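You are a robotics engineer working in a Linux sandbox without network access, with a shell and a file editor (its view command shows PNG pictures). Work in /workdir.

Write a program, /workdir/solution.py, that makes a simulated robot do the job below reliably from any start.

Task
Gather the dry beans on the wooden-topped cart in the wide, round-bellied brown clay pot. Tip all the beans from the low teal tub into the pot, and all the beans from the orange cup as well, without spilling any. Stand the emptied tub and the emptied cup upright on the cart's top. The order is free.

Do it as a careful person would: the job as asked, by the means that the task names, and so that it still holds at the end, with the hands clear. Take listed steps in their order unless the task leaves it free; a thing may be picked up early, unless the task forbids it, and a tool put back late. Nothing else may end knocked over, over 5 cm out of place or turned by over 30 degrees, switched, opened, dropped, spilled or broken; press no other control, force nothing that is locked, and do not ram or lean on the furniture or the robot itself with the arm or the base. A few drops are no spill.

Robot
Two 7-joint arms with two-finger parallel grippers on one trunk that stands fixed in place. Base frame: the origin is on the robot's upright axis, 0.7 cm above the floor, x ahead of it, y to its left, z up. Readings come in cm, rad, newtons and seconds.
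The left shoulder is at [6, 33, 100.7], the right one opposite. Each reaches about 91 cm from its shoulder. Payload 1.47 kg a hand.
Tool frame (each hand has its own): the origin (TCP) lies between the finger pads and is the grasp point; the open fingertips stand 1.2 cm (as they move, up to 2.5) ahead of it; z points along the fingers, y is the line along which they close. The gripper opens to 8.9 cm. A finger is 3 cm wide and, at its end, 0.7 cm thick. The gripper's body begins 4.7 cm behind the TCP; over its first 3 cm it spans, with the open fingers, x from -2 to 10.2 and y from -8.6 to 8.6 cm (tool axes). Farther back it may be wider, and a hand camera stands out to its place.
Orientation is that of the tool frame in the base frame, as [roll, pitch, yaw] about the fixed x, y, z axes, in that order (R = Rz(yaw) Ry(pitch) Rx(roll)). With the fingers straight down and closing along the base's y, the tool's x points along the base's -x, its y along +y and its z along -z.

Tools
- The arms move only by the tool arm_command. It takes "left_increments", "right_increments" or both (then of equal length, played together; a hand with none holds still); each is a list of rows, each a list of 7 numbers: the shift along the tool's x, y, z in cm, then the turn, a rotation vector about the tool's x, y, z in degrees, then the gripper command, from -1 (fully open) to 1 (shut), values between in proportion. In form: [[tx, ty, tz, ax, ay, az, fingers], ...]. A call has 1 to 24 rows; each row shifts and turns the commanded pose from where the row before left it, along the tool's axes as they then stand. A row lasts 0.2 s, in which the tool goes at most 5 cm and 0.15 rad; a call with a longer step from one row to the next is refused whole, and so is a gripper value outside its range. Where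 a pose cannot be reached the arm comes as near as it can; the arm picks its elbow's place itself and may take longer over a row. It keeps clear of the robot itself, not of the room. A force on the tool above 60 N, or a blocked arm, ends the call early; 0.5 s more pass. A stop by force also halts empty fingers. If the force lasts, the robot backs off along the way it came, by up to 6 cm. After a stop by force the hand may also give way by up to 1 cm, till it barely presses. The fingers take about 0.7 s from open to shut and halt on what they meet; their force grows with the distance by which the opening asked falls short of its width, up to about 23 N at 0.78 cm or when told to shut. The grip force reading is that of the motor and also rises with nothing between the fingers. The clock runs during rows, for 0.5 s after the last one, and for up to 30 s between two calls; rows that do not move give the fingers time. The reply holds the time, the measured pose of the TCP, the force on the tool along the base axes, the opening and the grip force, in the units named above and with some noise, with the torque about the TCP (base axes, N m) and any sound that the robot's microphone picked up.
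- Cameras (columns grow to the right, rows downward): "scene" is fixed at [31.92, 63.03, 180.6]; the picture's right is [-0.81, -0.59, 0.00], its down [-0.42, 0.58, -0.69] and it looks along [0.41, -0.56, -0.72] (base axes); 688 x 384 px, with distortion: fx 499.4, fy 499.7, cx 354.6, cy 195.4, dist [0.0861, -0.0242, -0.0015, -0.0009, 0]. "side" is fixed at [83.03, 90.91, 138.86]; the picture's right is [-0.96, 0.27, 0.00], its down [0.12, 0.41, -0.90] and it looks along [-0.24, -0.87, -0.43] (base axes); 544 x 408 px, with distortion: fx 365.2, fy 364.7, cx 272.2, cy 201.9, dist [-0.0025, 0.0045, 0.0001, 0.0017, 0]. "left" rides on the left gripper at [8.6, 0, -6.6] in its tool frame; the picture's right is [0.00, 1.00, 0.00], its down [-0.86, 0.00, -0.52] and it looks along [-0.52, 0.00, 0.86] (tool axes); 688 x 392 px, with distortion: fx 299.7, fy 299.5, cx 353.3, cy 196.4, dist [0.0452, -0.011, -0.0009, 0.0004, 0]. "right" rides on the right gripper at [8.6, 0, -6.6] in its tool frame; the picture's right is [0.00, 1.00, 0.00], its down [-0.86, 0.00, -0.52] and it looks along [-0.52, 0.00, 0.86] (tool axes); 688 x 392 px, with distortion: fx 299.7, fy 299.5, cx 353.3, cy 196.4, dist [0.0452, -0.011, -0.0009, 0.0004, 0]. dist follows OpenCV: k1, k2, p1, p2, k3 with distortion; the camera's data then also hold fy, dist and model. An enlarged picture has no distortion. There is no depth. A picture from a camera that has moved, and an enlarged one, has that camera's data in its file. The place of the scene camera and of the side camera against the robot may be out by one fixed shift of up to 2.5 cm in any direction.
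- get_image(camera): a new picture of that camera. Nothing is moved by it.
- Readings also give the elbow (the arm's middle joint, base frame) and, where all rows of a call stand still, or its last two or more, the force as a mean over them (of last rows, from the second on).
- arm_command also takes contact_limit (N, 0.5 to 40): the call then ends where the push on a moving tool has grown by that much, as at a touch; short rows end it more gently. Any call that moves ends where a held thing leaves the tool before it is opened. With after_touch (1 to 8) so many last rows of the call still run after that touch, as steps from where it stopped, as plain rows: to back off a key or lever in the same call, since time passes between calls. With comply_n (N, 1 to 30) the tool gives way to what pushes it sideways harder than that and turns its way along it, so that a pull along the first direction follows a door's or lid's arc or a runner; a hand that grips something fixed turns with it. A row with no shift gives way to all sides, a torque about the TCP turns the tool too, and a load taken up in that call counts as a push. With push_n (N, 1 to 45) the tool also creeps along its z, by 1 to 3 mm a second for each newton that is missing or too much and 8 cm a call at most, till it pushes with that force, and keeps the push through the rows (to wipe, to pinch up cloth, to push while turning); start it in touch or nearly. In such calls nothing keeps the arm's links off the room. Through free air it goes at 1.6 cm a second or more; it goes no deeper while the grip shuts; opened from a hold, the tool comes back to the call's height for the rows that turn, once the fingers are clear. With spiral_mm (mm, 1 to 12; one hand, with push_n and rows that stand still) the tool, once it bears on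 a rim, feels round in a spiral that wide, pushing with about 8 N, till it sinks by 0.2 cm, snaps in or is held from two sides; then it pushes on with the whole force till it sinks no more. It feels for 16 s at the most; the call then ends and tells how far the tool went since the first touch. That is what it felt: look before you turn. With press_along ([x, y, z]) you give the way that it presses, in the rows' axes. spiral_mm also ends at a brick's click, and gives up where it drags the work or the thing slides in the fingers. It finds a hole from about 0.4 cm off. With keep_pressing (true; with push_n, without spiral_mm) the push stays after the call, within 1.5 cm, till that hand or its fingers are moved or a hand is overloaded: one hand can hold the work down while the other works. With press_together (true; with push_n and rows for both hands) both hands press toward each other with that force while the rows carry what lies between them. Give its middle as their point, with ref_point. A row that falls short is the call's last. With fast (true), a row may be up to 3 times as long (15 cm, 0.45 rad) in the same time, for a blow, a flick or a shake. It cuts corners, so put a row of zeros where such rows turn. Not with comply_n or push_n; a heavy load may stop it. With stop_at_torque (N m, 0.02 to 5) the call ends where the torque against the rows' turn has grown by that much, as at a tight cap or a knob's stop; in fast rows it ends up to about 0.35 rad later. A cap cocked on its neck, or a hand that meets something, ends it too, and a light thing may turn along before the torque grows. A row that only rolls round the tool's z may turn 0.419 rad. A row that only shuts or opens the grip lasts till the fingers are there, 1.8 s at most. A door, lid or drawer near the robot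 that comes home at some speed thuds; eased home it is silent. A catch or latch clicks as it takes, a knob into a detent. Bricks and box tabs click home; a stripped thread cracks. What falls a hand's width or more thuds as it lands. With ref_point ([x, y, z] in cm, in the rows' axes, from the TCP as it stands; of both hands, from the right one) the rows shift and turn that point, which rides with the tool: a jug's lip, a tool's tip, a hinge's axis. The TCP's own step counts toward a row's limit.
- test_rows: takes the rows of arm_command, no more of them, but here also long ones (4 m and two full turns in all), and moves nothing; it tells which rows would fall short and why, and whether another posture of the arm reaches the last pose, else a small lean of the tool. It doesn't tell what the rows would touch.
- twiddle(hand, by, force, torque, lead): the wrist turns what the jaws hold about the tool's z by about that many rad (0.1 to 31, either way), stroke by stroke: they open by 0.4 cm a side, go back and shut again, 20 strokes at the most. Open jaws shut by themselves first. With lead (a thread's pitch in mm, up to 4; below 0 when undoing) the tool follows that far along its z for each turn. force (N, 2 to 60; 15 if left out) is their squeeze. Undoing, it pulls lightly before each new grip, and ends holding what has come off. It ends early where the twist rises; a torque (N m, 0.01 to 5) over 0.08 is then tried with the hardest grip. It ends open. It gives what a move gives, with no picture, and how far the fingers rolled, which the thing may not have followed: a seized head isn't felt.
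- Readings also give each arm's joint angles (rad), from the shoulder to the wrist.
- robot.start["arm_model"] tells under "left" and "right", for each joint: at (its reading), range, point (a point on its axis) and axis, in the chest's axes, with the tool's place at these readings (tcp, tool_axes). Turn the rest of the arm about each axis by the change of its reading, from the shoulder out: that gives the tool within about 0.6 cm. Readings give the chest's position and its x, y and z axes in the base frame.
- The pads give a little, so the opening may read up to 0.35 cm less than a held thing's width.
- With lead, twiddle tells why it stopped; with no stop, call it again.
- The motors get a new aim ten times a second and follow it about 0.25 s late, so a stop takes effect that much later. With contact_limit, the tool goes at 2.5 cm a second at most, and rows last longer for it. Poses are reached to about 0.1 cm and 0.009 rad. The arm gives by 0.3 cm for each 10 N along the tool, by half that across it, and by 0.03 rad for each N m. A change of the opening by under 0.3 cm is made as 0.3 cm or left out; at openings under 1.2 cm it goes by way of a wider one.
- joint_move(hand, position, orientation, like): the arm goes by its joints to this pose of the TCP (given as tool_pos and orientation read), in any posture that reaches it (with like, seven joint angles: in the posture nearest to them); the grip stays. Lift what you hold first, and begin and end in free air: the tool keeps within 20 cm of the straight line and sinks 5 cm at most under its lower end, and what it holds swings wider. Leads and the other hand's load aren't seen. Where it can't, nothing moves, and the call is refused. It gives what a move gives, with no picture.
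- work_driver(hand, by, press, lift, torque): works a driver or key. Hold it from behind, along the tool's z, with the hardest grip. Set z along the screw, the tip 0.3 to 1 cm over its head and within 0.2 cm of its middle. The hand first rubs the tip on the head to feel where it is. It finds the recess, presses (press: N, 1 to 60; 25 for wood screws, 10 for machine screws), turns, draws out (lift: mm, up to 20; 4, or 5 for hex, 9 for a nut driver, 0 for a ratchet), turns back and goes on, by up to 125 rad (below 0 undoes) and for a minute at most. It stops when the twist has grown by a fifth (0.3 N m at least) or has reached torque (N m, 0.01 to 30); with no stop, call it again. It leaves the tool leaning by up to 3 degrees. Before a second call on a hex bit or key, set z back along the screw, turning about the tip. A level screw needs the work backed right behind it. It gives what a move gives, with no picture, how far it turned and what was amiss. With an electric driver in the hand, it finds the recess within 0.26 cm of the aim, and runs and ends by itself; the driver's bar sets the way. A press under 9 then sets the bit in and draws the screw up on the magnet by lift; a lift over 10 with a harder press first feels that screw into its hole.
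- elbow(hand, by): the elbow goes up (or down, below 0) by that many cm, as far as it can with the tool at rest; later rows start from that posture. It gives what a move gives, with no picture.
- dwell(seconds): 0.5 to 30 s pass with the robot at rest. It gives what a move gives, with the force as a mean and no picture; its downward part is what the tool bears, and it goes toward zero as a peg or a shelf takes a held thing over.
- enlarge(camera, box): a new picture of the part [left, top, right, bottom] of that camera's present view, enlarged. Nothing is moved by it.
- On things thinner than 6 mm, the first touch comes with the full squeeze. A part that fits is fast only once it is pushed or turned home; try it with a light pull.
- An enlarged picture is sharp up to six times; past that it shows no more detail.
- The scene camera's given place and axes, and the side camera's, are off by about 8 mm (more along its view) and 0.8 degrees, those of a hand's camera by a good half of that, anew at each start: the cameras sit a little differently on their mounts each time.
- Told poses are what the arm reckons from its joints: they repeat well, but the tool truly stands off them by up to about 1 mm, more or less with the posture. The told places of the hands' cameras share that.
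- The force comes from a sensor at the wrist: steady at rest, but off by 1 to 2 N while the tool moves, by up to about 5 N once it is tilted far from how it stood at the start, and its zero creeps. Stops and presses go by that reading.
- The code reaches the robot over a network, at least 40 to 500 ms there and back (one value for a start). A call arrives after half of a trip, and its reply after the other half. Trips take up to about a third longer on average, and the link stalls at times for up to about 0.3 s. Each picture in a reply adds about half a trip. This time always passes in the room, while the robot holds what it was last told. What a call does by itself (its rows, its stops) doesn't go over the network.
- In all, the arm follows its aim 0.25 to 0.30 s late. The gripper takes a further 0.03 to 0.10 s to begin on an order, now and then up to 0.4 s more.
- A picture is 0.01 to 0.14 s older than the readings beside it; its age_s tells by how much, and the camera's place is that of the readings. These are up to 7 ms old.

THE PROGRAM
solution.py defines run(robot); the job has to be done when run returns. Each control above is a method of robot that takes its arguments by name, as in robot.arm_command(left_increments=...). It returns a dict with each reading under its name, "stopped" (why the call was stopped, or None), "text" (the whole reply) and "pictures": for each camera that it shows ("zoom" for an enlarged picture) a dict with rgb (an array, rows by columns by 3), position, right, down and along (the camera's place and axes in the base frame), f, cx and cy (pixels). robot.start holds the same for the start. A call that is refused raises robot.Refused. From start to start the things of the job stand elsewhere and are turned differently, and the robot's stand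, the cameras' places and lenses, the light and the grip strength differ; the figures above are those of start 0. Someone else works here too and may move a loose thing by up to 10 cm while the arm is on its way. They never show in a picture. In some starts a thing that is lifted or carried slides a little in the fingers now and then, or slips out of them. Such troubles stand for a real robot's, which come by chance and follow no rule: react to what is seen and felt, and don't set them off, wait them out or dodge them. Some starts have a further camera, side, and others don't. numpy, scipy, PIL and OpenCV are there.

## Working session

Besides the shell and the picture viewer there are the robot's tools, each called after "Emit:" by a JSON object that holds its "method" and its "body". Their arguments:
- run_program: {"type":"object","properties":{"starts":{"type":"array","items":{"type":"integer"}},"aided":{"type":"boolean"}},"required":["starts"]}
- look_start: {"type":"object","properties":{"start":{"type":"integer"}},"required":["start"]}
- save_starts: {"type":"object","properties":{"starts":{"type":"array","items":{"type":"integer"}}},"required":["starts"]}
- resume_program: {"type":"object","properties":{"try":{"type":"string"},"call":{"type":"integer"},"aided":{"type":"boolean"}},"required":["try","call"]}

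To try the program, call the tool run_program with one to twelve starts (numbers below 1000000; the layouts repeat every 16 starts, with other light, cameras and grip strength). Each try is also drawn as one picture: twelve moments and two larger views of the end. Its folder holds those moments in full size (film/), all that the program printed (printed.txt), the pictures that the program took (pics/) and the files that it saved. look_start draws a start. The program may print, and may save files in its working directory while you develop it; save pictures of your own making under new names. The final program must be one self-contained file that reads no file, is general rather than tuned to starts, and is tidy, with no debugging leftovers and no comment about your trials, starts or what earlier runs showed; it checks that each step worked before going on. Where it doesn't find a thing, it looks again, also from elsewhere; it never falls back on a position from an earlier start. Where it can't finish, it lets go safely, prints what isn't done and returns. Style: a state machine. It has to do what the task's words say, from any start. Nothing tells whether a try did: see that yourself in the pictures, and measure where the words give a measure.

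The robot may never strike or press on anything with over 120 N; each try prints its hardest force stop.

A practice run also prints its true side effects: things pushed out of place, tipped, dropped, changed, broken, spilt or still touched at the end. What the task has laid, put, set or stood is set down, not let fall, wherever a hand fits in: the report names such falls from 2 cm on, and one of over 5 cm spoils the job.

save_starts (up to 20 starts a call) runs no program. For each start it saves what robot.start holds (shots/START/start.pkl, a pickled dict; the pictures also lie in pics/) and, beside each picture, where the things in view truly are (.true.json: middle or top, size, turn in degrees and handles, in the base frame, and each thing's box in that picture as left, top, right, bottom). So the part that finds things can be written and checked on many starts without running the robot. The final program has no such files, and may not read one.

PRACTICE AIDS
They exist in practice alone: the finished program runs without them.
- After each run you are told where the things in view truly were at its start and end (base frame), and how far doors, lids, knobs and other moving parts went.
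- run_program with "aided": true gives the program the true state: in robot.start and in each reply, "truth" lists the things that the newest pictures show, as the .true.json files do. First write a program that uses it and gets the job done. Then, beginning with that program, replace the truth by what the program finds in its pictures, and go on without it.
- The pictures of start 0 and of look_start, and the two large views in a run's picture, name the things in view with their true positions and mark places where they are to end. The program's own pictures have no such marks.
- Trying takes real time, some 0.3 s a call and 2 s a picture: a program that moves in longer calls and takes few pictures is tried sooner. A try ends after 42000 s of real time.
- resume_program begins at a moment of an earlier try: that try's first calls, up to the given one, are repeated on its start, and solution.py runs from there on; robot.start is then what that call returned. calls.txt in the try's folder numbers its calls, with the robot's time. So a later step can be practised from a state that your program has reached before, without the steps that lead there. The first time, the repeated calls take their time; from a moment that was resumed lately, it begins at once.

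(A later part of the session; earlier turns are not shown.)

```bash
cd /workdir/dev; cat p0_head.py p3_body.py; cat x_log.py sm.py
```

```text
"""Tips the beans from the teal tub and the orange cup into the clay pot.

Each vessel is pinched by its wall, carried level, tipped about its lip over the
pot's mouth and stood back on the cart. Lengths are in cm and angles in rad;
poses are 4x4 matrices in the base frame.
"""
import copy
import itertools
from dataclasses import dataclass, field
from enum import Enum, auto

import cv2
import numpy as np
from scipy.spatial.transform import Rotation

HANDS = ("left", "right")
DEG = np.pi / 180


@dataclass(frozen=True)
class Shape:
    """A round thing: its outline as (radius, height) pairs from the foot up."""
    outline: tuple
    wall: float
    berth: float  # how far the arms and their load keep away from it

    @property
    def rim(self):
        return self.outline[-1][0]

    @property
    def height(self):
        return self.outline[-1][1]

    @property
    def radius(self):
        return max(r for r, _ in self.outline)

    @property
    def tiers(self):
        """The outline from its widest part up: cylinders that together fill the thing."""
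        return self.outline[np.argmax([r for r, _ in self.outline]):]


SHAPES = {
    "pot": Shape(((5.6, 0.0), (8.6, 3.2), (10.0, 5.8), (10.25, 9.2), (9.7, 11.2), (8.75, 13.0)), 0.45, 0.6),
    "tub": Shape(((4.7, 0.0), (4.94, 4.22)), 0.22, 1.0),
    "cup": Shape(((3.55, 0.0), (4.0, 7.05)), 0.35, 1.0),
    "bottle": Shape(((2.8, 0.0), (2.9, 12.5), (2.2, 14.5), (1.7, 18.0)), 0.0, 1.4),
}
VESSELS = ("tub", "cup")

# The cart's frame: origin in the middle of its top, x along it, y towards the wall.
CART_HALF = np.array([46.5, 20.5])
CART_HEIGHT = 86.0  # about; the cameras tell the rest
CART_THICKNESS = 2.0
CART = ((-47.0, -21.5, -100.0), (47.0, 21.5, 0.0))
CART_FRONT = ((-47.0, -45.0, -100.0), (47.0, 0.0, -4.0))  # doors and drawers may stand open
WALL = ((-57.0, 30.0, -100.0), (200.0, 80.0, 200.0))
FRIDGE = ((53.0, -120.0, -100.0), (150.0, -19.0, 200.0))

# In the base frame: the plate under the shoulders, the mast, the head and the space behind the back.
TRUNK = (((-12.0, -46.0, 0.0), (17.0, 46.0, 75.0)), ((-12.0, -4.0, 0.0), (0.0, 4.0, 150.0)),
         ((-16.0, -12.0, 145.0), (10.0, 12.0, 200.0)), ((-60.0, -22.0, 0.0), (-15.0, 22.0, 200.0)))

# Balls that cover the arm with all joints at zero: link, place from the shoulder, radius.
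ARM_BALLS = np.array([
    (1, 0, -1, -1, 6.5), (2, 0, 8.5, 0, 6.2), (2, 0, 7, 8, 6), (2, 0, 1, 14, 6),
    (3, 0, 0, 21, 5.7), (3, 5.3, -1, 29.3, 6), (4, 5.3, -8, 29.3, 6.3), (4, 0, -6.5, 35, 6.3),
    (4, -2.5, -1, 40, 6), (5, -2.5, 0, 46, 5), (5, -2.5, -4, 51, 4.5), (5, -2.5, -7.5, 57, 4),
    (5, -2.5, -6.5, 63.5, 5), (6, -2.5, -0.5, 63.5, 5.3), (6, -10.1, 0, 62, 5.3),
    (6, -9.5, 0, 68, 4.8)])
# Balls that cover the half shut gripper and its camera: place in the tool frame, radius.
HAND_BALLS = np.array(
    [(x, y, z, 0.9) for x in (-0.8, 0.8) for y in (-2.2, 2.2) for z in (1.7, -0.6)]
    + [(0, y * s, z, r) for s in (-1, 1)
       for y, z, r in ((3, -2.6, 1.6), (5.6, -4.8, 1.7), (2.2, -7.2, 3.8), (1.6, -12, 4.2))]
    + [(0, 0, -16.5, 4.4), (0, -4, -16.8, 1.8), (-4, 0, -10.2, 3), (9.2, 0, -8.2, 2.2),
       (5.8, 0, -11, 1.5)])
FINGER_CORNER = np.array([-1.5, 0.0, 2.5])  # the shut fingertips' corner away from the camera
FINGER_WIDTH = 3.0
PAD_LENGTH = 4.0
WRIST_BACK = 25.0  # from the TCP
FULL_OPENING = 8.9


# ---------------------------------------------------------------- poses

def shift(x, y, z):
    x, y, z = np.broadcast_arrays(x, y, z)
    pose = np.tile(np.eye(4), x.shape + (1, 1))
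    pose[..., :3, 3] = np.stack([x, y, z], -1)
    return pose


def turn(axis, angle):
    angle = np.asarray(angle, float)
    i, j = {"x": (1, 2), "y": (2, 0), "z": (0, 1)}[axis]
    pose = np.tile(np.eye(4), angle.shape + (1, 1))
    pose[..., i, i] = pose[..., j, j] = np.cos(angle)
    pose[..., j, i], pose[..., i, j] = np.sin(angle), -np.sin(angle)
    return pose


def make_pose(rotation, position):
    pose = shift(*np.moveaxis(np.asarray(position, float), -1, 0))
    pose[..., :3, :3] = rotation
    return pose


def apply(pose, points):
    """Points (n, 3) carried by one pose or by a stack of poses."""
    return points @ np.swapaxes(pose[..., :3, :3], -1, -2) + pose[..., None, :3, 3]


def turn_between(a, b):
    """The rotation vector, in base axes, that takes pose a's attitude to b's."""
    return Rotation.from_matrix(b[..., :3, :3] @ np.swapaxes(a[..., :3, :3], -1, -2)).as_rotvec()


def blend(a, b, part):
    rotation = Rotation.from_rotvec(turn_between(a, b) * part).as_matrix() @ a[..., :3, :3]
    return make_pose(rotation, a[..., :3, 3] + part * (b[..., :3, 3] - a[..., :3, 3]))


def line(a, b, step=4.0, swing=10 * DEG):
    """Poses from just after a up to b, no more than step and swing apart."""
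    far = np.linalg.norm(b[..., :3, 3] - a[..., :3, 3], axis=-1).max()
    wide = np.linalg.norm(turn_between(a, b), axis=-1).max()
    count = int(max(1, np.ceil(far / step - 1e-6), np.ceil(wide / swing - 1e-6)))
    return [blend(a, b, k / count) for k in range(1, count + 1)]


def raised(pose, by):
    return shift(0, 0, by) @ pose


def lean(pose):
    """How far the pose's z axis is from upright."""
    return np.arccos(np.clip(pose[2, 2], -1, 1))


def circle(radius, z, count):
    angle = np.arange(count) * 2 * np.pi / count
    return np.stack([radius * np.cos(angle), radius * np.sin(angle), np.full(count, z)], -1)


def box_distance(points, box):
    low, high = np.array(box)
    out = np.maximum(low - points, points - high)
    return np.linalg.norm(np.maximum(out, 0), axis=-1) + np.minimum(out.max(-1), 0)


# ---------------------------------------------------------------- the robot

JOINT_STEPS = np.array([0.3, 0.25, 0.3, 0.3, 0.45, 0.45, 0.9])  # short steps keep the arm on the checked way


class Setback(Exception):
    """A step did not go as planned."""


class Body:
    """Moves the arms and keeps their newest readings."""

    def __init__(self, robot):
        self.robot = robot
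        self.reading = dict(robot.start)
        self.arms = {hand: Arm(robot.start, hand) for hand in HANDS}
        self.fingers = dict.fromkeys(HANDS, FULL_OPENING)

    def tool(self, hand):
        attitude = Rotation.from_euler("xyz", self.reading[hand + "_orientation"])
        return make_pose(attitude.as_matrix(), self.reading[hand + "_tool_pos"])

    def joints(self, hand):
        return np.array(self.reading[hand + "_joint angles"])

    def opening(self, hand):
        return self.reading[hand + "_grip_width"]

    def balls(self, hand):
        return self.arms[hand].balls(self.joints(hand)[None])[0]

    def space(self, hand, scene):
        return Space(self.arms[hand], scene, self.balls(other_hand(hand)))

    def command(self, control, **arguments):
        """Calls one of the robot's controls; returns why it stopped early, or None."""
        try:
            self.reading.update(getattr(self.robot, control)(**arguments))
        except self.robot.Refused as refusal:
            raise Setback(f"{control} was refused: {refusal}") from refusal
        return self.reading["stopped"]

    def rows(self, hand, start, path):
        grip = float(np.clip(1 - 2 * self.fingers[hand] / FULL_OPENING, -1, 1))
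        rows = []
        for goal in path:
            for pose in line(start, goal, 4.5, 8 * DEG):
                step = np.linalg.inv(start) @ pose
                rows.append([*step[:3, 3].tolist(),
                             *Rotation.from_matrix(step[:3, :3]).as_rotvec(degrees=True).tolist(), grip])
                start = pose
        return rows

    def play(self, hand, path, **options):
        """Runs the tool through the poses; returns why it stopped early, or None."""
        rows = self.rows(hand, self.tool(hand), path)
        for k in range(0, len(rows), 24):
            stopped = self.command("arm_command", **{hand + "_increments": rows[k:k + 24]}, **options)
            if stopped:
                return stopped
        return None

    def move(self, hand, path, **options):
        stopped = self.play(hand, path, **options)
        tool = self.tool(hand)
        if stopped:
            raise Setback(f"the {hand} arm stopped: {stopped}")
        if (np.linalg.norm(tool[:3, 3] - path[-1][:3, 3]) > 1.0
                or np.linalg.norm(turn_between(tool, path[-1])) > 5 * DEG):
            raise Setback(f"the {hand} arm fell short")

    def set_fingers(self, hand, opening):
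        self.fingers[hand] = opening
        self.play(hand, [self.tool(hand)] * 2)

    def route(self, space, goal):
        """Postures that lead by the joints to goal, clear of everything, or None."""
        start = self.joints(space.arm.hand)
        least = min(0.0, space.slack(start[None])[0] - 0.3)
        best, best_slack = [goal], space.swing(start, goal)
        random = np.random.default_rng(0)
        for spread in np.linspace(0.15, 0.8, 150):
            if best_slack >= least + (2.0 if spread < 0.3 else 0.3):
                break
            via = start + random.uniform(0.2, 0.8, 7) * (goal - start) + random.normal(0, spread, 7)
            if space.slack(via[None])[0] > best_slack + 0.5:
                slack = min(space.swing(start, via), space.swing(via, goal))
                if slack > best_slack + 0.5:
                    best, best_slack = [via, goal], slack
        return best if best_slack >= least else None

    def swing(self, space, goals):
        """Takes the empty hand by its joints to the first of the postures that it has a clear way to."""
        hand = space.arm.hand
        route = next(filter(None, (self.route(space, goal) for goal in goals)), None)
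        if route is None:
            raise Setback(f"the {hand} arm has no clear way")
        for posture in route:
            start = self.joints(hand)
            count = int(np.ceil(np.abs((posture - start) / JOINT_STEPS).max() - 0.05))
            for q in np.linspace(start, posture, count + 1)[1:]:
                tool = space.arm.tool(q[None])[0]
                stopped = self.command("joint_move", hand=hand, position=tool[:3, 3].tolist(), like=q.tolist(),
                                       orientation=Rotation.from_matrix(tool[:3, :3]).as_euler("xyz").tolist())
                if stopped:
                    raise Setback(f"the {hand} arm stopped: {stopped}")
                strayed = np.abs(self.balls(hand) - space.arm.balls(q[None]))[0, 4:].max() > 5
                if strayed and space.slack(self.joints(hand)[None])[0] < 2:
                    raise Setback(f"the {hand} arm took another posture, with little room")


def other_hand(hand):
    return HANDS[1 - HANDS.index(hand)]


class Eyes:
    """Takes pictures, with each camera's pose corrected and the robot's own parts blanked out."""
    BALL = np.concatenate([circle(np.cos(up), np.sin(up), 8) for up in (-1.2, -0.4, 0.4, 1.2)])

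    def __init__(self, body):
        self.body = body
        self.cameras = sorted({*body.robot.start["pictures"], *HANDS})
        self.offsets = dict.fromkeys(self.cameras, np.eye(4))

    def picture(self, camera):
        return self.body.robot.get_image(camera=camera)["pictures"][camera]

    def view(self, camera, picture):
        view = View(camera, picture)
        view.pose = view.told @ self.offsets[camera]
        parts = []
        for hand in HANDS:
            if hand == camera:
                parts += [apply(self.body.tool(hand), block) for block in finger_blocks(self.body.opening(hand))]
            else:
                parts += list(self.body.balls(hand)[:, None] + BALL_RADII[:, None, None] * self.BALL)
        return view.without(*parts)

    def take(self, camera, cart):
        view = self.view(camera, self.picture(camera))
        view.learn_wood(cart)
        return view

    def enlarge(self, view, points):
        """A new, enlarged view of that part of the view in which the points lie."""
        at = view.project(points)
        box = np.clip([at.min(0), at.max(0)], 0, view.rgb.shape[1::-1]).astype(int)
        self.body.command("enlarge", camera=view.camera, box=box.ravel().tolist())
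        zoom = View(view.camera, self.body.reading["pictures"]["zoom"])
        zoom.pose = view.pose @ np.linalg.inv(view.told) @ zoom.told
        return zoom

    def survey(self):
        """Calibrates the cameras on the open fingers and the cart; gives the cart's pose and the views."""
        pictures = {camera: self.picture(camera) for camera in self.cameras}
        self.offsets = dict.fromkeys(self.cameras, np.eye(4))
        for hand in HANDS:
            self.offsets[hand], shown = find_mount(View(hand, pictures[hand]), self.body.tool(hand))
            if shown < 0.5:
                raise Setback(f"the {hand} fingers do not show well")
        views = [self.view(camera, picture) for camera, picture in pictures.items()]
        cart = guess_cart(views)
        for view in views:
            view.learn_wood(cart)
        cart, shown = fit_cart(views, cart)
        if shown < 0.4:
            raise Setback("the cart does not show well")
        self.offsets = {view.camera: np.linalg.inv(view.told) @ view.pose for view in views}
        return cart, views


import pickle, time, traceback
_N={'pot':'clay pot','tub':'small tub','cup':'bean cup','bottle':'baby lotion bottle'}
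class _Spy:
    def __init__(s,robot): s.r=robot; s.start=robot.start; s.Refused=robot.Refused; s.truth={t['name']:t for t in robot.start.get('truth',[])}; s.log=[]; s.lines=[]; s.job=None; s.state=''
    def __getattr__(s,k):
        def f(**a):
            r=getattr(s.r,k)(**a)
            for t in r.get('truth',[]): s.truth[t['name']]=t
            if k=='get_image':
                j=s.job; p=dict(r['pictures'][a['camera']])
                s.log.append(dict(state=s.state,camera=a['camera'],picture=p,truth=r.get('truth'),reading={k:v for k,v in j.body.reading.items() if k not in('pictures','text','arm_model','truth')},offset=j.eyes.offsets[a['camera']],scene=j.scene and (j.scene.cart.copy(),dict(j.scene.feet)),name=j.name,hold=j.hold,hand=j.grip and j.grip.hand))
            elif k=='joint_move' and np.abs(np.array(r[a['hand']+'_joint angles'])-a['like']).max()>.08: s.say('  DEVIATES',np.round(a['like'],2),np.array(r[a['hand']+'_joint angles'])-a['like'],r['stopped'])
            elif r.get('stopped'): s.say('  stop',r['stopped'][:90])
            for l in r.get('text','').splitlines():
                if k!='get_image' and not l.startswith(('time','left','right','chest','stop','truth')): s.say('  TEXT',l[:120])
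            return r
        return f
    def say(s,*a): s.lines.append(' '.join(map(str,a)))
    def foot(s,n):
        t=s.truth.get(_N[n]); return np.r_[t['centre'][:2],t['centre'][2]-SHAPES[n].height/2] if t else np.zeros(3)*np.nan
def run(robot):
    np.set_printoptions(precision=2,suppress=True,linewidth=200)
    spy=_Spy(robot); job=spy.job=Job(spy); G=globals(); aided=bool(spy.truth)
    def wrap_state(n):
        f=getattr(job,n)
        def g():
            spy.state=n; t0=time.time(); spy.say(n.upper(),job.name,round(job.body.reading['time']))
            try: r=f()
            except Setback as e: spy.say('  SETBACK',str(e)[:150]); raise
            if n=='choose' and r is State.APPROACH: spy.say('  plan',job.name,job.hand,'pitch',np.degrees(np.arcsin(-job.grip.hold[2,2])).round(),'score',round(job.grip.score,1),f'{time.time()-t0:.0f}s')
            if n=='carry' and job.pour: spy.say('  pour',np.degrees([job.pour.heading,job.pour.lip]).round(),job.pour.veer)
            if n=='set_down': spy.say('  stood',np.round(job.tool[2,3]-job.way_out[2,3]+CARRY_HEIGHT,2),'from home',(job.place-job.home)[:2,3])
            return r
        setattr(job,n,g)
    for st in State:
        if st is not State.DONE: wrap_state(st.name.lower())
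    ft,fi,bi,ch,fc,fm=job.find_things,G['fit_thing'],G['mottle'],job.check_hold,G['fit_cart'],G['find_mount']
    def find_things(v):
        ft(v); spy.say('  look',*[f"{n}{job.scene.feet[n]-spy.foot(n) if aided and _N[n] in spy.truth else job.scene.feet[n].round(1)}" for n in SHAPES if n in job.seen],'MISSING' if len(job.seen)+(job.hold is not None)<4 else '')
    def fit(v,n,f,rise):
        r=fi(v,n,f,rise)
        if rise>.5: spy.say('  fit',n,'d',r[0]-f,'err',r[0]-spy.foot(n),'shown',round(r[1],2))
        return r
    def beans(v,n,f): r=bi(v,n,f); spy.say('  beans',np.round(r,2)); return r
    def hold(v): ch(v); spy.say('  hold w',job.body.opening(job.hand),'firm',round(job.firmness(),2),'tilt',spy.truth.get(_N[job.name],{}).get('tilt'),'swung',round(np.degrees(np.arcsin(-job.hold[2,2])-np.arcsin(-job.grip.hold[2,2]))))
    def cart(*a): r=fc(*a); spy.say('  cart',r[0][:3,3],round(r[1],2)); return r
    def mount(*a): r=fm(*a); spy.say('  mount',r[0][:3,3],round(r[1],2)); return r
    job.find_things=find_things; job.check_hold=hold; G.update(fit_thing=fit,mottle=beans,fit_cart=cart,find_mount=mount)
    try: job.run()
    except Exception: spy.say(traceback.format_exc()); print(traceback.format_exc()[-700:])
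    finally:
        G.update(fit_thing=fi,mottle=bi,fit_cart=fc,find_mount=fm)
        open('log.txt','w').write('\n'.join(spy.lines)+'\n')
        for e in spy.log: e['picture']['rgb']=cv2.imencode('.png',np.asarray(e['picture']['rgb']))[1]
        pickle.dump(spy.log,open('log.pkl','wb'))
import sys,re,glob
for f in sorted(glob.glob(f'/workdir/runs/{sys.argv[1]}*/log.txt')):
    o=f.split('/')[-2]
    for l in open(f):
        w=l.split()
        if not w: continue
        if w[0]=='plan': o+=f'\n  {w[1]} {w[2][0]}{w[4][:-2]} s{w[6]}:'
        elif w[0]=='hold': o+=f' {w[4]}'+(f'/{w[6]}°' if len(w)>6 and w[6] not in('0','1','2','None') else '')+(f'~{w[8]}' if len(w)>8 and abs(int(w[8]))>2 else '')
        elif w[0]=='beans': o+=f' B{w[1]}'
        elif w[0]=='stood': o+=f' st{w[1]}'
        elif w[0]=='DEVIATES' and abs(float(re.findall(r'-?[0-9.]+',l)[1]))<.15: pass
        elif w[0] in('SETBACK','DEVIATES'): o+=' <'+l.strip()[:110]+'>'
        elif w[0]=='TEXT' and 'the force on the tool changed' not in l and 'mean' not in l and 'allow' not in l and 'times;' not in l: o+=' <'+l.strip()[5:70]+'>'
        elif 'MISSING' in l: o+=' MISS('+''.join(n[0] for n in('pot','tub','cup','bottle') if n not in l)+')'
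        elif w[0] in('BRING_NEARER','SEARCH','GIVE_UP','Traceback'): o+=' '+w[0]
        elif w[0]=='fit' and float(w[-1])<.3: o+=' weak'+w[-1]
    print(o)
```

Emit:
{"method": "run_program", "body": {"starts": [72,58,53,76,77,78], "aided": true}}

```text
start 72: the program ran to its end; ended at 164 s after 131 calls; force stops 0; side effects: none; picture: runs/022_start72/film.png
truly, at the start (base frame, cm): bean cup middle [87.8, 27.5, 90.1], turned -13.0 degrees; clay pot middle [68.6, 3.2, 93.1], turned -73.0 degrees; white cart top top [76.7, -13.6, 86.6], turned -84.0 degrees; small tub middle [92.1, -35.0, 88.7], turned 116.0 degrees
truly, at the end (base frame, cm): bean cup middle [85.8, 27.5, 90.1], turned -12.0 degrees; clay pot middle [68.6, 3.2, 93.1], turned -73.0 degrees; white cart top top [76.7, -13.6, 86.6], turned -84.0 degrees; small tub middle [90.0, -34.8, 88.7], turned 116.0 degrees
truly, parts that move: white cart drawer slides from 0 (shut) to 265 (open) mm: 0 at the start, 0 to 0 on the way, 0 at the end; white cart side top drawer slides from 0 (shut) to 265 (open) mm: 0 at the start, 0 to 0 on the way, 0 at the end; white cart side third drawer slides from 0 (shut) to 265 (open) mm: 0 at the start, 0 to 0 on the way, 0 at the end
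Done: the beans are in the pot, tub and cup stand empty.

start 58: the program ran to its end; ended at 250 s after 184 calls; force stops 0; side effects: none; picture: runs/022_start58/film.png
truly, at the start (base frame, cm): bean cup middle [88.2, 21.8, 90.1], turned 94.0 degrees; clay pot middle [75.5, 0.7, 93.1], turned -87.0 degrees; small tub middle [76.2, -34.2, 88.7], turned 5.0 degrees; baby lotion bottle middle [60.7, -32.1, 95.6], turned -126.0 degrees
truly, at the end (base frame, cm): bean cup middle [63.9, -13.6, 90.1], turned 88.0 degrees; clay pot middle [75.5, 0.7, 93.1], turned -87.0 degrees; white cart top top [78.3, -3.3, 86.6], turned -96.0 degrees; small tub middle [68.0, 17.8, 88.7], turned 81.0 degrees; baby lotion bottle middle [60.7, -32.1, 95.6], turned -126.0 degrees
truly, parts that move: white cart side top drawer slides from 0 (shut) to 265 (open) mm: 0 at the start, 0 to 0 on the way, 0 at the end; white cart drawer slides from 0 (shut) to 265 (open) mm: 0 at the start, 0 to 0 on the way, 0 at the end; white cart side third drawer slides from 0 (shut) to 265 (open) mm: 0 at the start, 0 to 0 on the way, 0 at the end
CARRY: the tub has slid too far in the fingers
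Done: the beans are in the pot, tub and cup stand empty.

start 53: the program ran to its end; ended at 303 s after 191 calls; force stops 0; side effects: none; picture: runs/022_start53/film.png
truly, at the start (base frame, cm): bean cup middle [84.1, 16.7, 89.0], turned -93.0 degrees; clay pot middle [77.8, -14.3, 92.0], turned 99.0 degrees; white cart top top [70.6, -12.7, 85.5], turned -92.0 degrees; small tub middle [74.2, -38.6, 87.6], turned -8.0 degrees
truly, at the end (base frame, cm): bean cup middle [66.9, 6.8, 89.0], turned -93.0 degrees; clay pot middle [77.8, -14.3, 92.0], turned 99.0 degrees; white cart top top [70.6, -12.7, 85.5], turned -92.0 degrees; small tub middle [74.4, -38.7, 87.6], turned -12.0 degrees
truly, parts that move: white cart side top drawer slides from 0 (shut) to 265 (open) mm: 48.2 at the start, 48.2 to 48.2 on the way, 48.2 at the end; white cart side third drawer slides from 0 (shut) to 265 (open) mm: 42.2 at the start, 42.2 to 42.2 on the way, 42.2 at the end; white cart drawer slides from 0 (shut) to 265 (open) mm: 0 at the start, 0 to 0 on the way, 0 at the end
LIFT: the left arm stopped: stopped in row 4 (left hand): the held thing left the tool; the commanded pose is now the measured one
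Done: the beans are in the pot, tub and cup stand empty.

start 76: the program ran to its end; ended at 231 s after 136 calls; force stops 0; side effects: none; picture: runs/022_start76/film.png
truly, at the start (base frame, cm): bean cup middle [56.0, 7.2, 89.0], turned 169.0 degrees; clay pot middle [75.1, 14.2, 91.9], turned -16.0 degrees; white cart top top [72.0, -3.6, 85.4], turned -94.0 degrees; small tub middle [65.1, -31.2, 87.6], turned 173.0 degrees
truly, at the end (base frame, cm): bean cup middle [57.9, 7.0, 89.0], turned 171.0 degrees; clay pot middle [75.1, 14.2, 91.9], turned -16.0 degrees; white cart top top [72.0, -3.6, 85.4], turned -94.0 degrees; small tub middle [65.1, -31.4, 87.6], turned 170.0 degrees
truly, parts that move: white cart drawer slides from 0 (shut) to 265 (open) mm: 0 at the start, 0 to 0 on the way, 0 at the end; white cart side top drawer slides from 0 (shut) to 265 (open) mm: 0 at the start, 0 to 0 on the way, 0 at the end; white cart side third drawer slides from 0 (shut) to 265 (open) mm: 0 at the start, 0 to 0 on the way, 0 at the end
Done: the beans are in the pot, tub and cup stand empty.

start 77: the program ran to its end; ended at 173 s after 127 calls; force stops 0; side effects: none; picture: runs/022_start77/film.png
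truly, at the start (base frame, cm): bean cup middle [61.5, -50.6, 88.3], turned 92.0 degrees; clay pot middle [36.1, -56.5, 91.3], turned -109.0 degrees; white cart top top [46.4, -63.6, 84.8], turned -84.0 degrees; small tub middle [44.3, -81.1, 86.9], turned -57.0 degrees
truly, at the end (base frame, cm): bean cup middle [52.1, -64.9, 88.3], turned 95.0 degrees; clay pot middle [36.1, -56.5, 91.3], turned -109.0 degrees; white cart top top [46.4, -63.6, 84.8], turned -84.0 degrees; small tub middle [44.4, -81.2, 86.9], turned -59.0 degrees
truly, parts that move: white cart side top drawer slides from 0 (shut) to 265 (open) mm: 0 at the start, 0 to 0 on the way, 0 at the end; white cart drawer slides from 0 (shut) to 265 (open) mm: 0 at the start, 0 to 0 on the way, 0 at the end; white cart side third drawer slides from 0 (shut) to 265 (open) mm: 0 at the start, 0 to 0 on the way, 0 at the end
Done: the beans are in the pot, tub and cup stand empty.

start 78: the program ran to its end; ended at 181 s after 133 calls; force stops 0; side effects: none; picture: runs/022_start78/film.png
truly, at the start (base frame, cm): bean cup middle [35.0, -6.8, 88.2], turned 105.0 degrees; clay pot middle [58.0, -2.5, 91.2], turned -126.0 degrees; white cart top top [71.0, -22.5, 84.7], turned -46.0 degrees; small tub middle [68.5, -28.4, 86.8], turned -2.0 degrees
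truly, at the end (base frame, cm): bean cup middle [37.0, -4.7, 88.2], turned 107.0 degrees; clay pot middle [58.0, -2.5, 91.2], turned -126.0 degrees; white cart top top [71.0, -22.5, 84.7], turned -46.0 degrees; small tub middle [68.5, -28.3, 86.8], turned -4.0 degrees
truly, parts that move: white cart drawer slides from 0 (shut) to 265 (open) mm: 0 at the start, 0 to 0 on the way, 0 at the end; white cart side top drawer slides from 0 (shut) to 265 (open) mm: 0 at the start, 0 to 0 on the way, 0 at the end
Done: the beans are in the pot, tub and cup stand empty.
```

```bash
cd /workdir/dev; python3 sm.py 022; cat p1_vision.py
```

```text
022_start53
  tub r45 s2.0: 0.97 1.04 0.98 1.03 0.98/3°~4 st0.08 B0.08
  cup l54 s2.9: 0.97 <SETBACK the left arm stopped: stopped in row 4 (left hand): the held thing left the tool; the commanded pose i>
  cup l54 s3.0: 0.98 0.99 BRING_NEARER 0.96 st-0.11
  cup r45 s2.3: 1.01 1.0 0.96~3 0.92/6°~8 0.93~8 st0.07 B0.09
022_start58
  cup l45 s2.1: 0.97 0.97 0.94 0.84/8°~9 0.74~13 st-0.07 B0.14
  tub r37 s1.0: 0.97 0.75 0.72 <SETBACK the tub has slid too far in the fingers> 0.72 0.76 st-0.01
  tub l54 s2.6: 1.03 1.02 1.03 1.04 1.02 st0.07 B0.18
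022_start72
  cup l45 s2.3: 1.02 1.0 1.06 1.06 0.97 st-0.08 B0.11
  tub r30 s-1.0: <DEVIATES [-0.18  0.17  0.09  1.35  0.46  1.1  -0.81] [-0.08 -0.    0.09  0.01 -0.02 -0.01  0.01] None> 0.98 1.03 0.95 1.0 0.9 st-0.14 B0.08
022_start76
  cup l45 s2.5: 1.01 1.0 1.02 1.01 0.98 st-0.04 B0.14
  tub l37 s1.0: 0.97 1.0 0.93 0.91 0.84 st0.64 B0.06
022_start77
  tub r45 s1.9: 0.99 0.97 0.99 0.98/3° 0.92/4°~6 st-0.06 B0.06
  cup r63 s3.4: 1.01 0.93/3° 0.86/5°~5 0.84/3°~7 0.84~7 st0.01 B0.12
022_start78
  tub r54 s2.6: 0.97 0.98 0.97 0.98 0.95 st-0.13 B0.05
  cup l54 s3.0: 0.98 0.98 0.99 0.99 0.98 st-0.04 B0.13

# ---------------------------------------------------------------- pictures

WOOD = np.array([4.3, 0.47, 0.51])  # the usual tone of the cart's top


def ramp(value, zero, one):
    return np.clip((value - zero) / (one - zero), 0, 1)


# How well a tone (light, red, yellow), taken relative to the top's, suits each surface.
LOOKS = {
    "wood": lambda light, red, yellow: (ramp(np.abs(red), 0.3, 0.1) * ramp(np.abs(yellow), 0.4, 0.15)
                                        * ramp(np.abs(light), 1.2, 0.6)),
    "tub": lambda light, red, yellow: ramp(red, -0.5, -0.85),
    "cup": lambda light, red, yellow: ramp(red, 0.0, 0.35) * ramp(light, -1.3, -0.6),
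    "glint": lambda light, red, yellow: ramp(light, 0.1, 0.35),
    "pot": lambda light, red, yellow: ramp(red - yellow, 0.1, 0.35) * ramp(red, -0.4, -0.2) * ramp(light, 0.6, 0.2),
    "mouth": lambda light, red, yellow: ramp(light, -0.3, -1.0) * ramp(red, -0.5, -0.2),
    "bottle": lambda light, red, yellow: (ramp(light, -0.5, -0.15) * ramp(yellow, -0.12, -0.3) * ramp(red, -0.6, -0.45)
                                          * ramp(red - yellow, -0.15, 0.25)),
}


class View:
    """A picture and the camera that took it."""

    def __init__(self, camera, picture):
        axes = np.array([picture["right"], picture["down"], picture["along"]]).T
        self.camera = camera
        self.told = make_pose(Rotation.from_matrix(axes).as_matrix(), picture["position"])
        self.pose = self.told
        self.focal = np.array([picture["f"], picture.get("fy", picture["f"])])
        self.centre = np.array([picture["cx"], picture["cy"]])
        self.lens = np.array(picture.get("dist", np.zeros(5)))
        self.rgb = cv2.GaussianBlur(np.asarray(picture["rgb"], np.float32), (0, 0), 0.7)
        red, green, blue = cv2.split(np.log(self.rgb + 6))
        self.tone = cv2.merge([(red + green) / 2, red - green, green - blue])
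        self.wood = WOOD

    @property
    def eye(self):
        return self.pose[:3, 3]

    def project(self, points):
        seen = (points - self.eye) @ self.pose[:3, :3]
        x, y = np.moveaxis(seen[..., :2] / np.maximum(seen[..., 2:], 1e-3), -1, 0)
        k1, k2, p1, p2, k3 = self.lens
        square = np.minimum(x * x + y * y, 2.5)
        gain = 1 + square * (k1 + square * (k2 + square * k3))
        bent = np.stack([x * gain + 2 * p1 * x * y + p2 * (square + 2 * x * x),
                         y * gain + 2 * p2 * x * y + p1 * (square + 2 * y * y)], -1)
        return np.clip(bent * self.focal + self.centre, -9999, 9999)

    def without(self, *bodies):
        """The view with these convex bodies, each given by points, blanked out."""
        view = copy.copy(self)
        view.tone = self.tone.copy()
        for points in bodies:
            ahead = points[(points - self.eye) @ self.pose[:3, 2] > 1]
            if len(ahead) > 2:
                cv2.fillConvexPoly(view.tone, cv2.convexHull(np.int32(self.project(ahead).round())), (np.nan,) * 3)
        return view

    def learn_wood(self, cart):
        tones = sample(self.tone, self.project(apply(cart, top_grid(2.0, -2.0))))
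        tones = tones[(np.abs(tones - WOOD) < [0.8, 0.25, 0.3]).all(1)]
        if len(tones) > 30:
            self.wood = np.median(tones, 0)

    def suits(self, look, tones):
        return LOOKS[look](*np.moveaxis(tones - np.float32(self.wood), -1, 0))

    def normals(self, points, tangents):
        """Where an outline's points lie in the picture, and the way out of it there."""
        at = self.project(points)
        along = self.project(points + 0.02 * tangents) - at
        return at, along[..., ::-1] * [-1, 1] / np.maximum(np.linalg.norm(along, axis=-1, keepdims=True), 1e-9)

    def match(self, points, tangents, look, span):
        """The picture's edge within span pixels of each point: place, normal, strength (nan if hidden)."""
        at, out = self.normals(points, tangents)
        steps = np.arange(-span - 2, span + 2.1, 0.25)
        across = at[:, None] + steps[:, None] * out[:, None]
        rgb, tones = sample(self.rgb, across), sample(self.tone, across)
        jump = np.linalg.norm(rgb[:, 12:-4] - rgb[:, 4:-12], axis=-1)
        strength = np.tanh(jump / 15)
        if look:
            suits = np.maximum(self.suits(look, tones), self.suits("glint", tones) * (look == "cup"))
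            strength = strength * ramp(suits[:, :-16] - suits[:, 16:], -0.05, 0.5)
        steps = steps[8:-8]
        best = np.nan_to_num(strength * np.sqrt(jump) * (1 - 0.4 * (steps / span) ** 2)).argmax(1)
        found = np.nan_to_num(strength[np.arange(len(at)), best])
        hidden = np.isnan(strength[:, np.abs(steps) <= 1]).any(1)
        return at + steps[best, None] * out, out, np.where(hidden, np.nan, found)


def sample(image, pixels):
    """The image's values at the pixels (..., 2); nan outside it."""
    flat = np.float32(pixels).reshape(-1, 2)
    padded = np.resize(flat, (len(flat) // 256 + 1, 256, 2))
    values = cv2.remap(image, padded, None, cv2.INTER_LINEAR, borderValue=(np.nan,) * 4)
    return values.reshape(-1, image.shape[2])[:len(flat)].reshape(pixels.shape[:-1] + image.shape[2:])


def top_grid(cell, margin):
    """Points on the cart's top and a margin round it, in its frame."""
    u, v = (np.arange(-half, half + 1e-6, cell) for half in CART_HALF + margin)
    return np.stack(np.meshgrid(u, v, [0.0]), -1).reshape(-1, 3)


def nudge(values):
    """The pose given by a shift and a rotation vector."""
    return make_pose(Rotation.from_rotvec(values[3:]).as_matrix(), values[:3])


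def fit_edges(outlines, spread, spans):
    """Fits values, at first zero, so that outlines(values) lie on the pictures' edges.

    outlines gives (view, look, points, tangents) tuples; spread is how far each value may be off.
    Returns the values and, for each outline, how well each of its points was matched.
    """
    values = np.zeros(len(spread))
    for span in spans:
        matches = [view.match(points, tangents, look, span) for view, look, points, tangents in outlines(values)]

        def misses(trial):
            return [((view.project(points) - at) * out).sum(1)
                    for (view, _, points, _), (at, out, _) in zip(outlines(trial), matches)]

        miss = np.concatenate(misses(values))
        rates = np.array([np.concatenate(misses(values + step)) - miss for step in np.diag(spread) / 100]).T * 100
        strength = np.nan_to_num(np.concatenate([found for _, _, found in matches]))
        change = np.zeros(len(spread))
        for scale in np.geomspace(span, max(span / 5, 0.6), 8):
            weight = strength / (scale ** 2 + (miss + rates @ change) ** 2) / 3
            change = np.linalg.solve((rates.T * weight) @ rates + np.eye(len(spread)),
                                     -(rates.T * weight) @ miss - values / spread)
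        values = values + change * spread
    return values, [found * ramp(np.abs(miss), 3, 1.5) for miss, (_, _, found) in zip(misses(values), matches)]


# ---------------------------------------------------------------- the hand cameras' mounts

# Edges of an open finger against what lies behind it: ends in the tool frame, number of points.
FINGER_EDGES = (((1.44, 5.36, -2.0), (1.44, 5.36, -0.6), 4), ((1.44, 5.26, 0.1), (1.44, 5.26, 1.0), 4),
                ((1.44, 5.18, 1.12), (1.44, 4.69, 1.12), 5), ((1.0, 4.44, 1.05), (-1.0, 4.44, 1.05), 8),
                ((-1.43, 4.44, 0.6), (-1.43, 4.44, -1.8), 8))
MOUNT_SPREAD = np.array([0.3, 0.3, 0.5, 0.005, 0.005, 0.005])


def find_mount(view, tool):
    """How the hand's camera sits off its told pose, from where the open fingers show, and how well they do."""
    points = np.concatenate([np.linspace(*edge) for edge in FINGER_EDGES])
    tangents = np.concatenate([np.tile(np.subtract(b, a), (count, 1)) for a, b, count in FINGER_EDGES])
    points = apply(tool, np.concatenate([points, points * [1, -1, 1]]))
    tangents = np.concatenate([tangents, tangents * [-1, 1, -1]]) @ tool[:3, :3].T
    _, out = view.normals(points, tangents)
    shifts = 0.12 * np.mgrid[-9:10, -9:10, -15:16].reshape(3, -1).T
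    at = view.project(points - (shifts @ view.told[:3, :3].T)[:, None])
    jump = np.linalg.norm(sample(view.tone, at + 3 * out) - sample(view.tone, at - 3 * out), axis=-1)
    score = np.nan_to_num(np.tanh(2 * jump), nan=0.3).mean(1) - 0.003 * ((shifts / MOUNT_SPREAD[:3]) ** 2).sum(1)
    rough = shift(*shifts[score.argmax()])

    def outlines(values):
        view.pose = view.told @ rough @ nudge(values)
        return [(view, None, points, tangents)]

    values, matched = fit_edges(outlines, MOUNT_SPREAD, (6, 4, 3, 3))
    return rough @ nudge(values), np.nanmean(matched)


def finger_blocks(opening):
    """Boxes' corners, in the tool frame, round the fingers and the links behind them."""
    reach = 1.2 + 1.3 * np.sqrt(max(1 - opening / FULL_OPENING, 0))
    boxes = (((-1.55, 1.55), (-0.08, 1.0), (0.05, -4.5)), ((-1.55, 1.55), (0.0, 2.1), (-3.9, -6.0)))
    return [np.array([(x, side * (opening / 2 + y), reach + z) for x, y, z in itertools.product(*box)])
            for box in boxes for side in (-1, 1)]


# ---------------------------------------------------------------- finding the cart

FIXED_SPREAD = np.array([1.5, 1.5, 1.5, 0.01, 0.01, 0.01])


def guess_cart(views):
    """The rough pose of a rectangle of wood, as large as the top, that the views agree on."""
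    cell = 1.5
    ticks = np.arange(-150, 150, cell)
    grid = np.stack(np.meshgrid(ticks, ticks, [CART_HEIGHT]), -1)[:, :, 0]
    half = np.round(CART_HALF[::-1] / cell).astype(int)
    best = (-np.inf, None)
    for yaw in np.arange(0, 180, 3) * DEG:
        places = apply(turn("z", yaw), grid)
        score = 0.0
        for view in views:
            tones = sample(view.tone, view.project(places))
            wood = view.suits("wood", tones)
            score = score + 2 * cv2.blur(np.nan_to_num(wood - 0.7), tuple(2 * half[::-1] - 2))
            slop = 3 if view.camera in HANDS else 5
            for axis, way in itertools.product((0, 1), (-1, 1)):
                jump = np.linalg.norm((np.roll(tones, way, axis) - np.roll(tones, -way, axis)) * [1, 3, 2], axis=-1)
                edge = np.nan_to_num(ramp(jump, 0.15, 0.6) * np.roll(wood, way, axis))
                length = 2 * half[1 - axis]
                edge = cv2.dilate(cv2.blur(edge, (1, length) if axis else (length, 1)), np.ones((slop, slop)))
                score = score + np.roll(edge, -way * half[axis], axis) * (0.3 if axis else 0.5)
        if score.max() > best[0]:
            best = (score.max(), shift(*places.reshape(-1, 3)[score.argmax()]) @ turn("z", yaw))
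    cart = best[1]
    return cart if cart[:2, 1] @ cart[:2, 3] > 0 else cart @ turn("z", np.pi)


def cart_outline(cart, eye):
    """Points on the top's outline as seen from eye, and the tangents there."""
    corners = np.array([(1, -1), (1, 1), (-1, 1), (-1, -1), (1, -1)]) * CART_HALF
    seen_from = apply(np.linalg.inv(cart), eye[None])[0, :2]
    points, tangents = [], []
    for a, b in zip(corners, corners[1:]):
        faces_eye = (b - a)[::-1] * [1, -1] @ (seen_from - a) > 0
        side = np.linspace(a, b, int(np.linalg.norm(b - a) / 2))[1:-1]
        points.append(np.c_[side, np.full(len(side), -CART_THICKNESS * faces_eye)])
        tangents.append(np.tile(np.r_[b - a, 0] / np.linalg.norm(b - a), (len(side), 1)))
    return apply(cart, np.concatenate(points)), np.concatenate(tangents) @ cart[:3, :3].T


def fit_cart(views, cart):
    """The cart's exact pose and how well it shows. Also corrects the fixed cameras' poses."""
    fixed = [(view, view.pose) for view in views if view.camera not in HANDS]
    shapes = [cart_outline(cart, view.eye) for view in views]

    def move(values):
        return shift(*values[:3]) @ cart @ turn("z", values[3]) @ np.linalg.inv(cart)

    def outlines(values):
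        for (view, pose), off in zip(fixed, values[4:].reshape(-1, 6)):
            view.pose = pose @ nudge(off)
        return [(view, "wood", apply(move(values), points), tangents)
                for view, (points, tangents) in zip(views, shapes)]

    spread = np.concatenate([[3, 3, 1.5, 0.05]] + [FIXED_SPREAD] * len(fixed))
    values, matched = fit_edges(outlines, spread, (24, 16, 10, 6, 4))
    return move(values) @ cart, np.nanmean(np.concatenate(matched))


# ---------------------------------------------------------------- finding the things

SURE = {"pot": 0.45, "tub": 0.4, "cup": 0.45, "bottle": 0.7}  # the score that shows a thing at a new place
OWN_COLOUR = {"tub": (1, -1, 0), "cup": (1, 0.5, 0)}  # weights of a tone that set each vessel off from beans
BARE_FLOOR = {"tub": 0.5, "cup": 0.3}  # the most mottle that an empty vessel shows


def hull(name, margin):
    """Points round a thing, in its own frame."""
    shape = SHAPES[name]
    return np.concatenate([circle(r + margin, z + margin * (2 * z / shape.height - 1), 20) for r, z in shape.outline])


def marks(name, feet, eye, count):
    """What shows of a thing that stands at feet (n, 3), as (look, points from its foot, chords)."""
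    shape = SHAPES[name]
    radii, heights = np.array(shape.outline).T
    ways = circle(1, 0, count)
    reach = (((feet - eye) @ ways.T)[..., None] + radii) / np.maximum(eye[2] - feet[:, 2, None, None] - heights, 1)
    widest = reach.argmax(-1)[..., None]
    rings = [(name, ways * radii[widest] + [0, 0, 1] * heights[widest])]
    if name == "pot":
        rings.append(("mouth", circle(shape.rim - shape.wall, shape.height, count)[None]))
    found = []
    for look, ring in rings:
        chords = np.roll(ring, -1, 1) - ring
        found.append((look, np.concatenate([ring + chords / 4, ring + chords * 3 / 4], 1), np.tile(chords, (1, 2, 1))))
    return found


def spot_scores(view, name, feet):
    """For each place, the part of the thing's outline that shows there in this view."""
    scores = []
    for look, points, chords in marks(name, feet, view.eye, 14):
        points = points + feet[:, None]
        at, out = view.normals(points, chords)
        out = out * (view.focal[0] / np.linalg.norm(points - view.eye, axis=-1, keepdims=True))
        suits = view.suits(look, view.tone)[..., None]
        inner, outer = ([sample(suits, at + step * out)[..., 0] for step in steps]
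                        for steps in ((-0.2, -0.7, -1.3), (0.7, 1.4)))
        weight = np.minimum(np.linalg.norm(chords, axis=-1), 8)
        contrast = np.nan_to_num(np.max(inner, 0) - np.mean(outer, 0) - 0.1)
        scores.append((contrast * weight).sum(1) / weight.sum(1))
    return np.mean(scores, 0)


def locate(views, name, scene):
    """The foot of the thing, wherever it stands on the cart, or None if it does not show."""
    feet = apply(scene.cart, top_grid(1.0, 0.0))
    for other, foot in scene.without(name).feet.items():
        apart = SHAPES[name].outline[0][0] + SHAPES[other].outline[0][0]
        feet = feet[np.linalg.norm((feet - foot)[:, :2], axis=1) > apart]
        if other == "pot":
            views = [view.without(foot + hull(other, 0.5)) for view in views]
    scores = np.array([spot_scores(view, name, feet) for view in views])
    needed = np.full(len(feet), SURE[name])
    if name in scene.feet:
        needed[np.linalg.norm(feet - scene.feet[name], axis=1) < 2.5] = 0.25
    excess = scores.sum(0) - needed
    best = excess.argmax()
    if excess[best] < 0:
        return None
    return fit_thing([view for view, score in zip(views, scores[:, best]) if score > 0.05], name, feet[best], 0.01)[0]


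def fit_thing(views, name, foot, rise):
    """The thing's exact foot, near the given one and within about rise of its height, and how much of it shows."""
    shapes = [(k, look, points[0], chords[0])
              for k, view in enumerate(views) for look, points, chords in marks(name, foot[None], view.eye, 32)]
    distances = np.array([np.linalg.norm(view.eye - foot) for view in views])
    errors = np.where([view.camera in HANDS for view in views], 0.005 * distances, 1.0)
    scale = (np.array([view.focal[0] for view in views]) / distances).max()

    def outlines(values):
        seen_at = foot + values[:3] + values[3:].reshape(-1, 3)
        return [(views[k], look, points + seen_at[k], chords) for k, look, points, chords in shapes]

    values, matched = fit_edges(outlines, np.r_[2, 2, rise, np.repeat(errors, 3)],
                                np.maximum(np.array([1.5, 0.8, 0.4, 0.2]) * scale, 3).round())
    return foot + values[:3], np.nan_to_num(np.concatenate(matched)).mean()


def fit_held(view, name, pinched, narrowed):
    """The pose of a held vessel, which would be at pinched had it not slid.

    A vessel that sinks or swings in the fingers lets them shut further, by the part narrowed.
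    """
    shape = SHAPES[name]
    foot = shift(0, 0, -shape.height)
    ring = circle(shape.rim, shape.height, 48)
    spread = np.array([0.15, 0.3, 0.15, 0.005, 0.01]) + narrowed * np.array([1, 0, 2, 0.03, 0.2])

    def fit(swung):
        sunk = 3.0 * narrowed - 1.2 * swung
        mouth = pinched @ shift(1.8 * swung, 0, shape.height - sunk) @ turn("y", -swung)
        eye = apply(np.linalg.inv(mouth @ foot), view.eye[None])[0]
        (_, points, chords), = marks(name, np.zeros((1, 3)), eye, 32)
        edges = ((name, points[0], chords[0]), (None, ring, np.cross([0, 0, 1], ring)))

        def pose(values):
            return mouth @ nudge(np.r_[values, 0]) @ foot

        def outlines(values):
            return [(view, look, apply(pose(values), on), along @ mouth[:3, :3].T) for look, on, along in edges]

        values, matched = fit_edges(outlines, spread, (18, 10, 5, 3, 3))
        return np.nan_to_num(np.concatenate(matched)).mean(), pose(values)

    return max((fit(part * narrowed) for part in (0.1, 0.45, 0.8)), key=lambda result: result[0])[1]


def mottle(view, name, foot):
    """The sharpest change of tone along circles on the standing vessel's floor, in an enlarged view.

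    A bare floor's shading and reflections run in rings or are soft; beans' outlines are not.
    """
    shape, level = SHAPES[name], 0.6
    ticks = np.arange(-5.025, 5.05, 0.05)
    points = np.stack(np.meshgrid(ticks, ticks, [level]), -1)[:, :, 0]
    radius = np.linalg.norm(points[..., :2], axis=-1)
    step = 0.1 * np.cross(points, [0, 0, 1]) / radius[..., None]
    ahead, behind = (sample(view.tone, view.project(foot + points + way * step)) for way in (1, -1))
    change = cv2.blur(np.nan_to_num((ahead - behind) @ OWN_COLOUR[name]), (3, 3))
    eye = view.eye - foot
    at_rim = points + (eye - points) * (shape.height - level) / (eye[2] - level)
    seen = ((radius < shape.outline[0][0] - shape.wall * 2.15)
            & (np.linalg.norm(at_rim[..., :2], axis=-1) < shape.rim - shape.wall - 0.35))
    return np.abs(change)[seen].max(initial=0.0)
```

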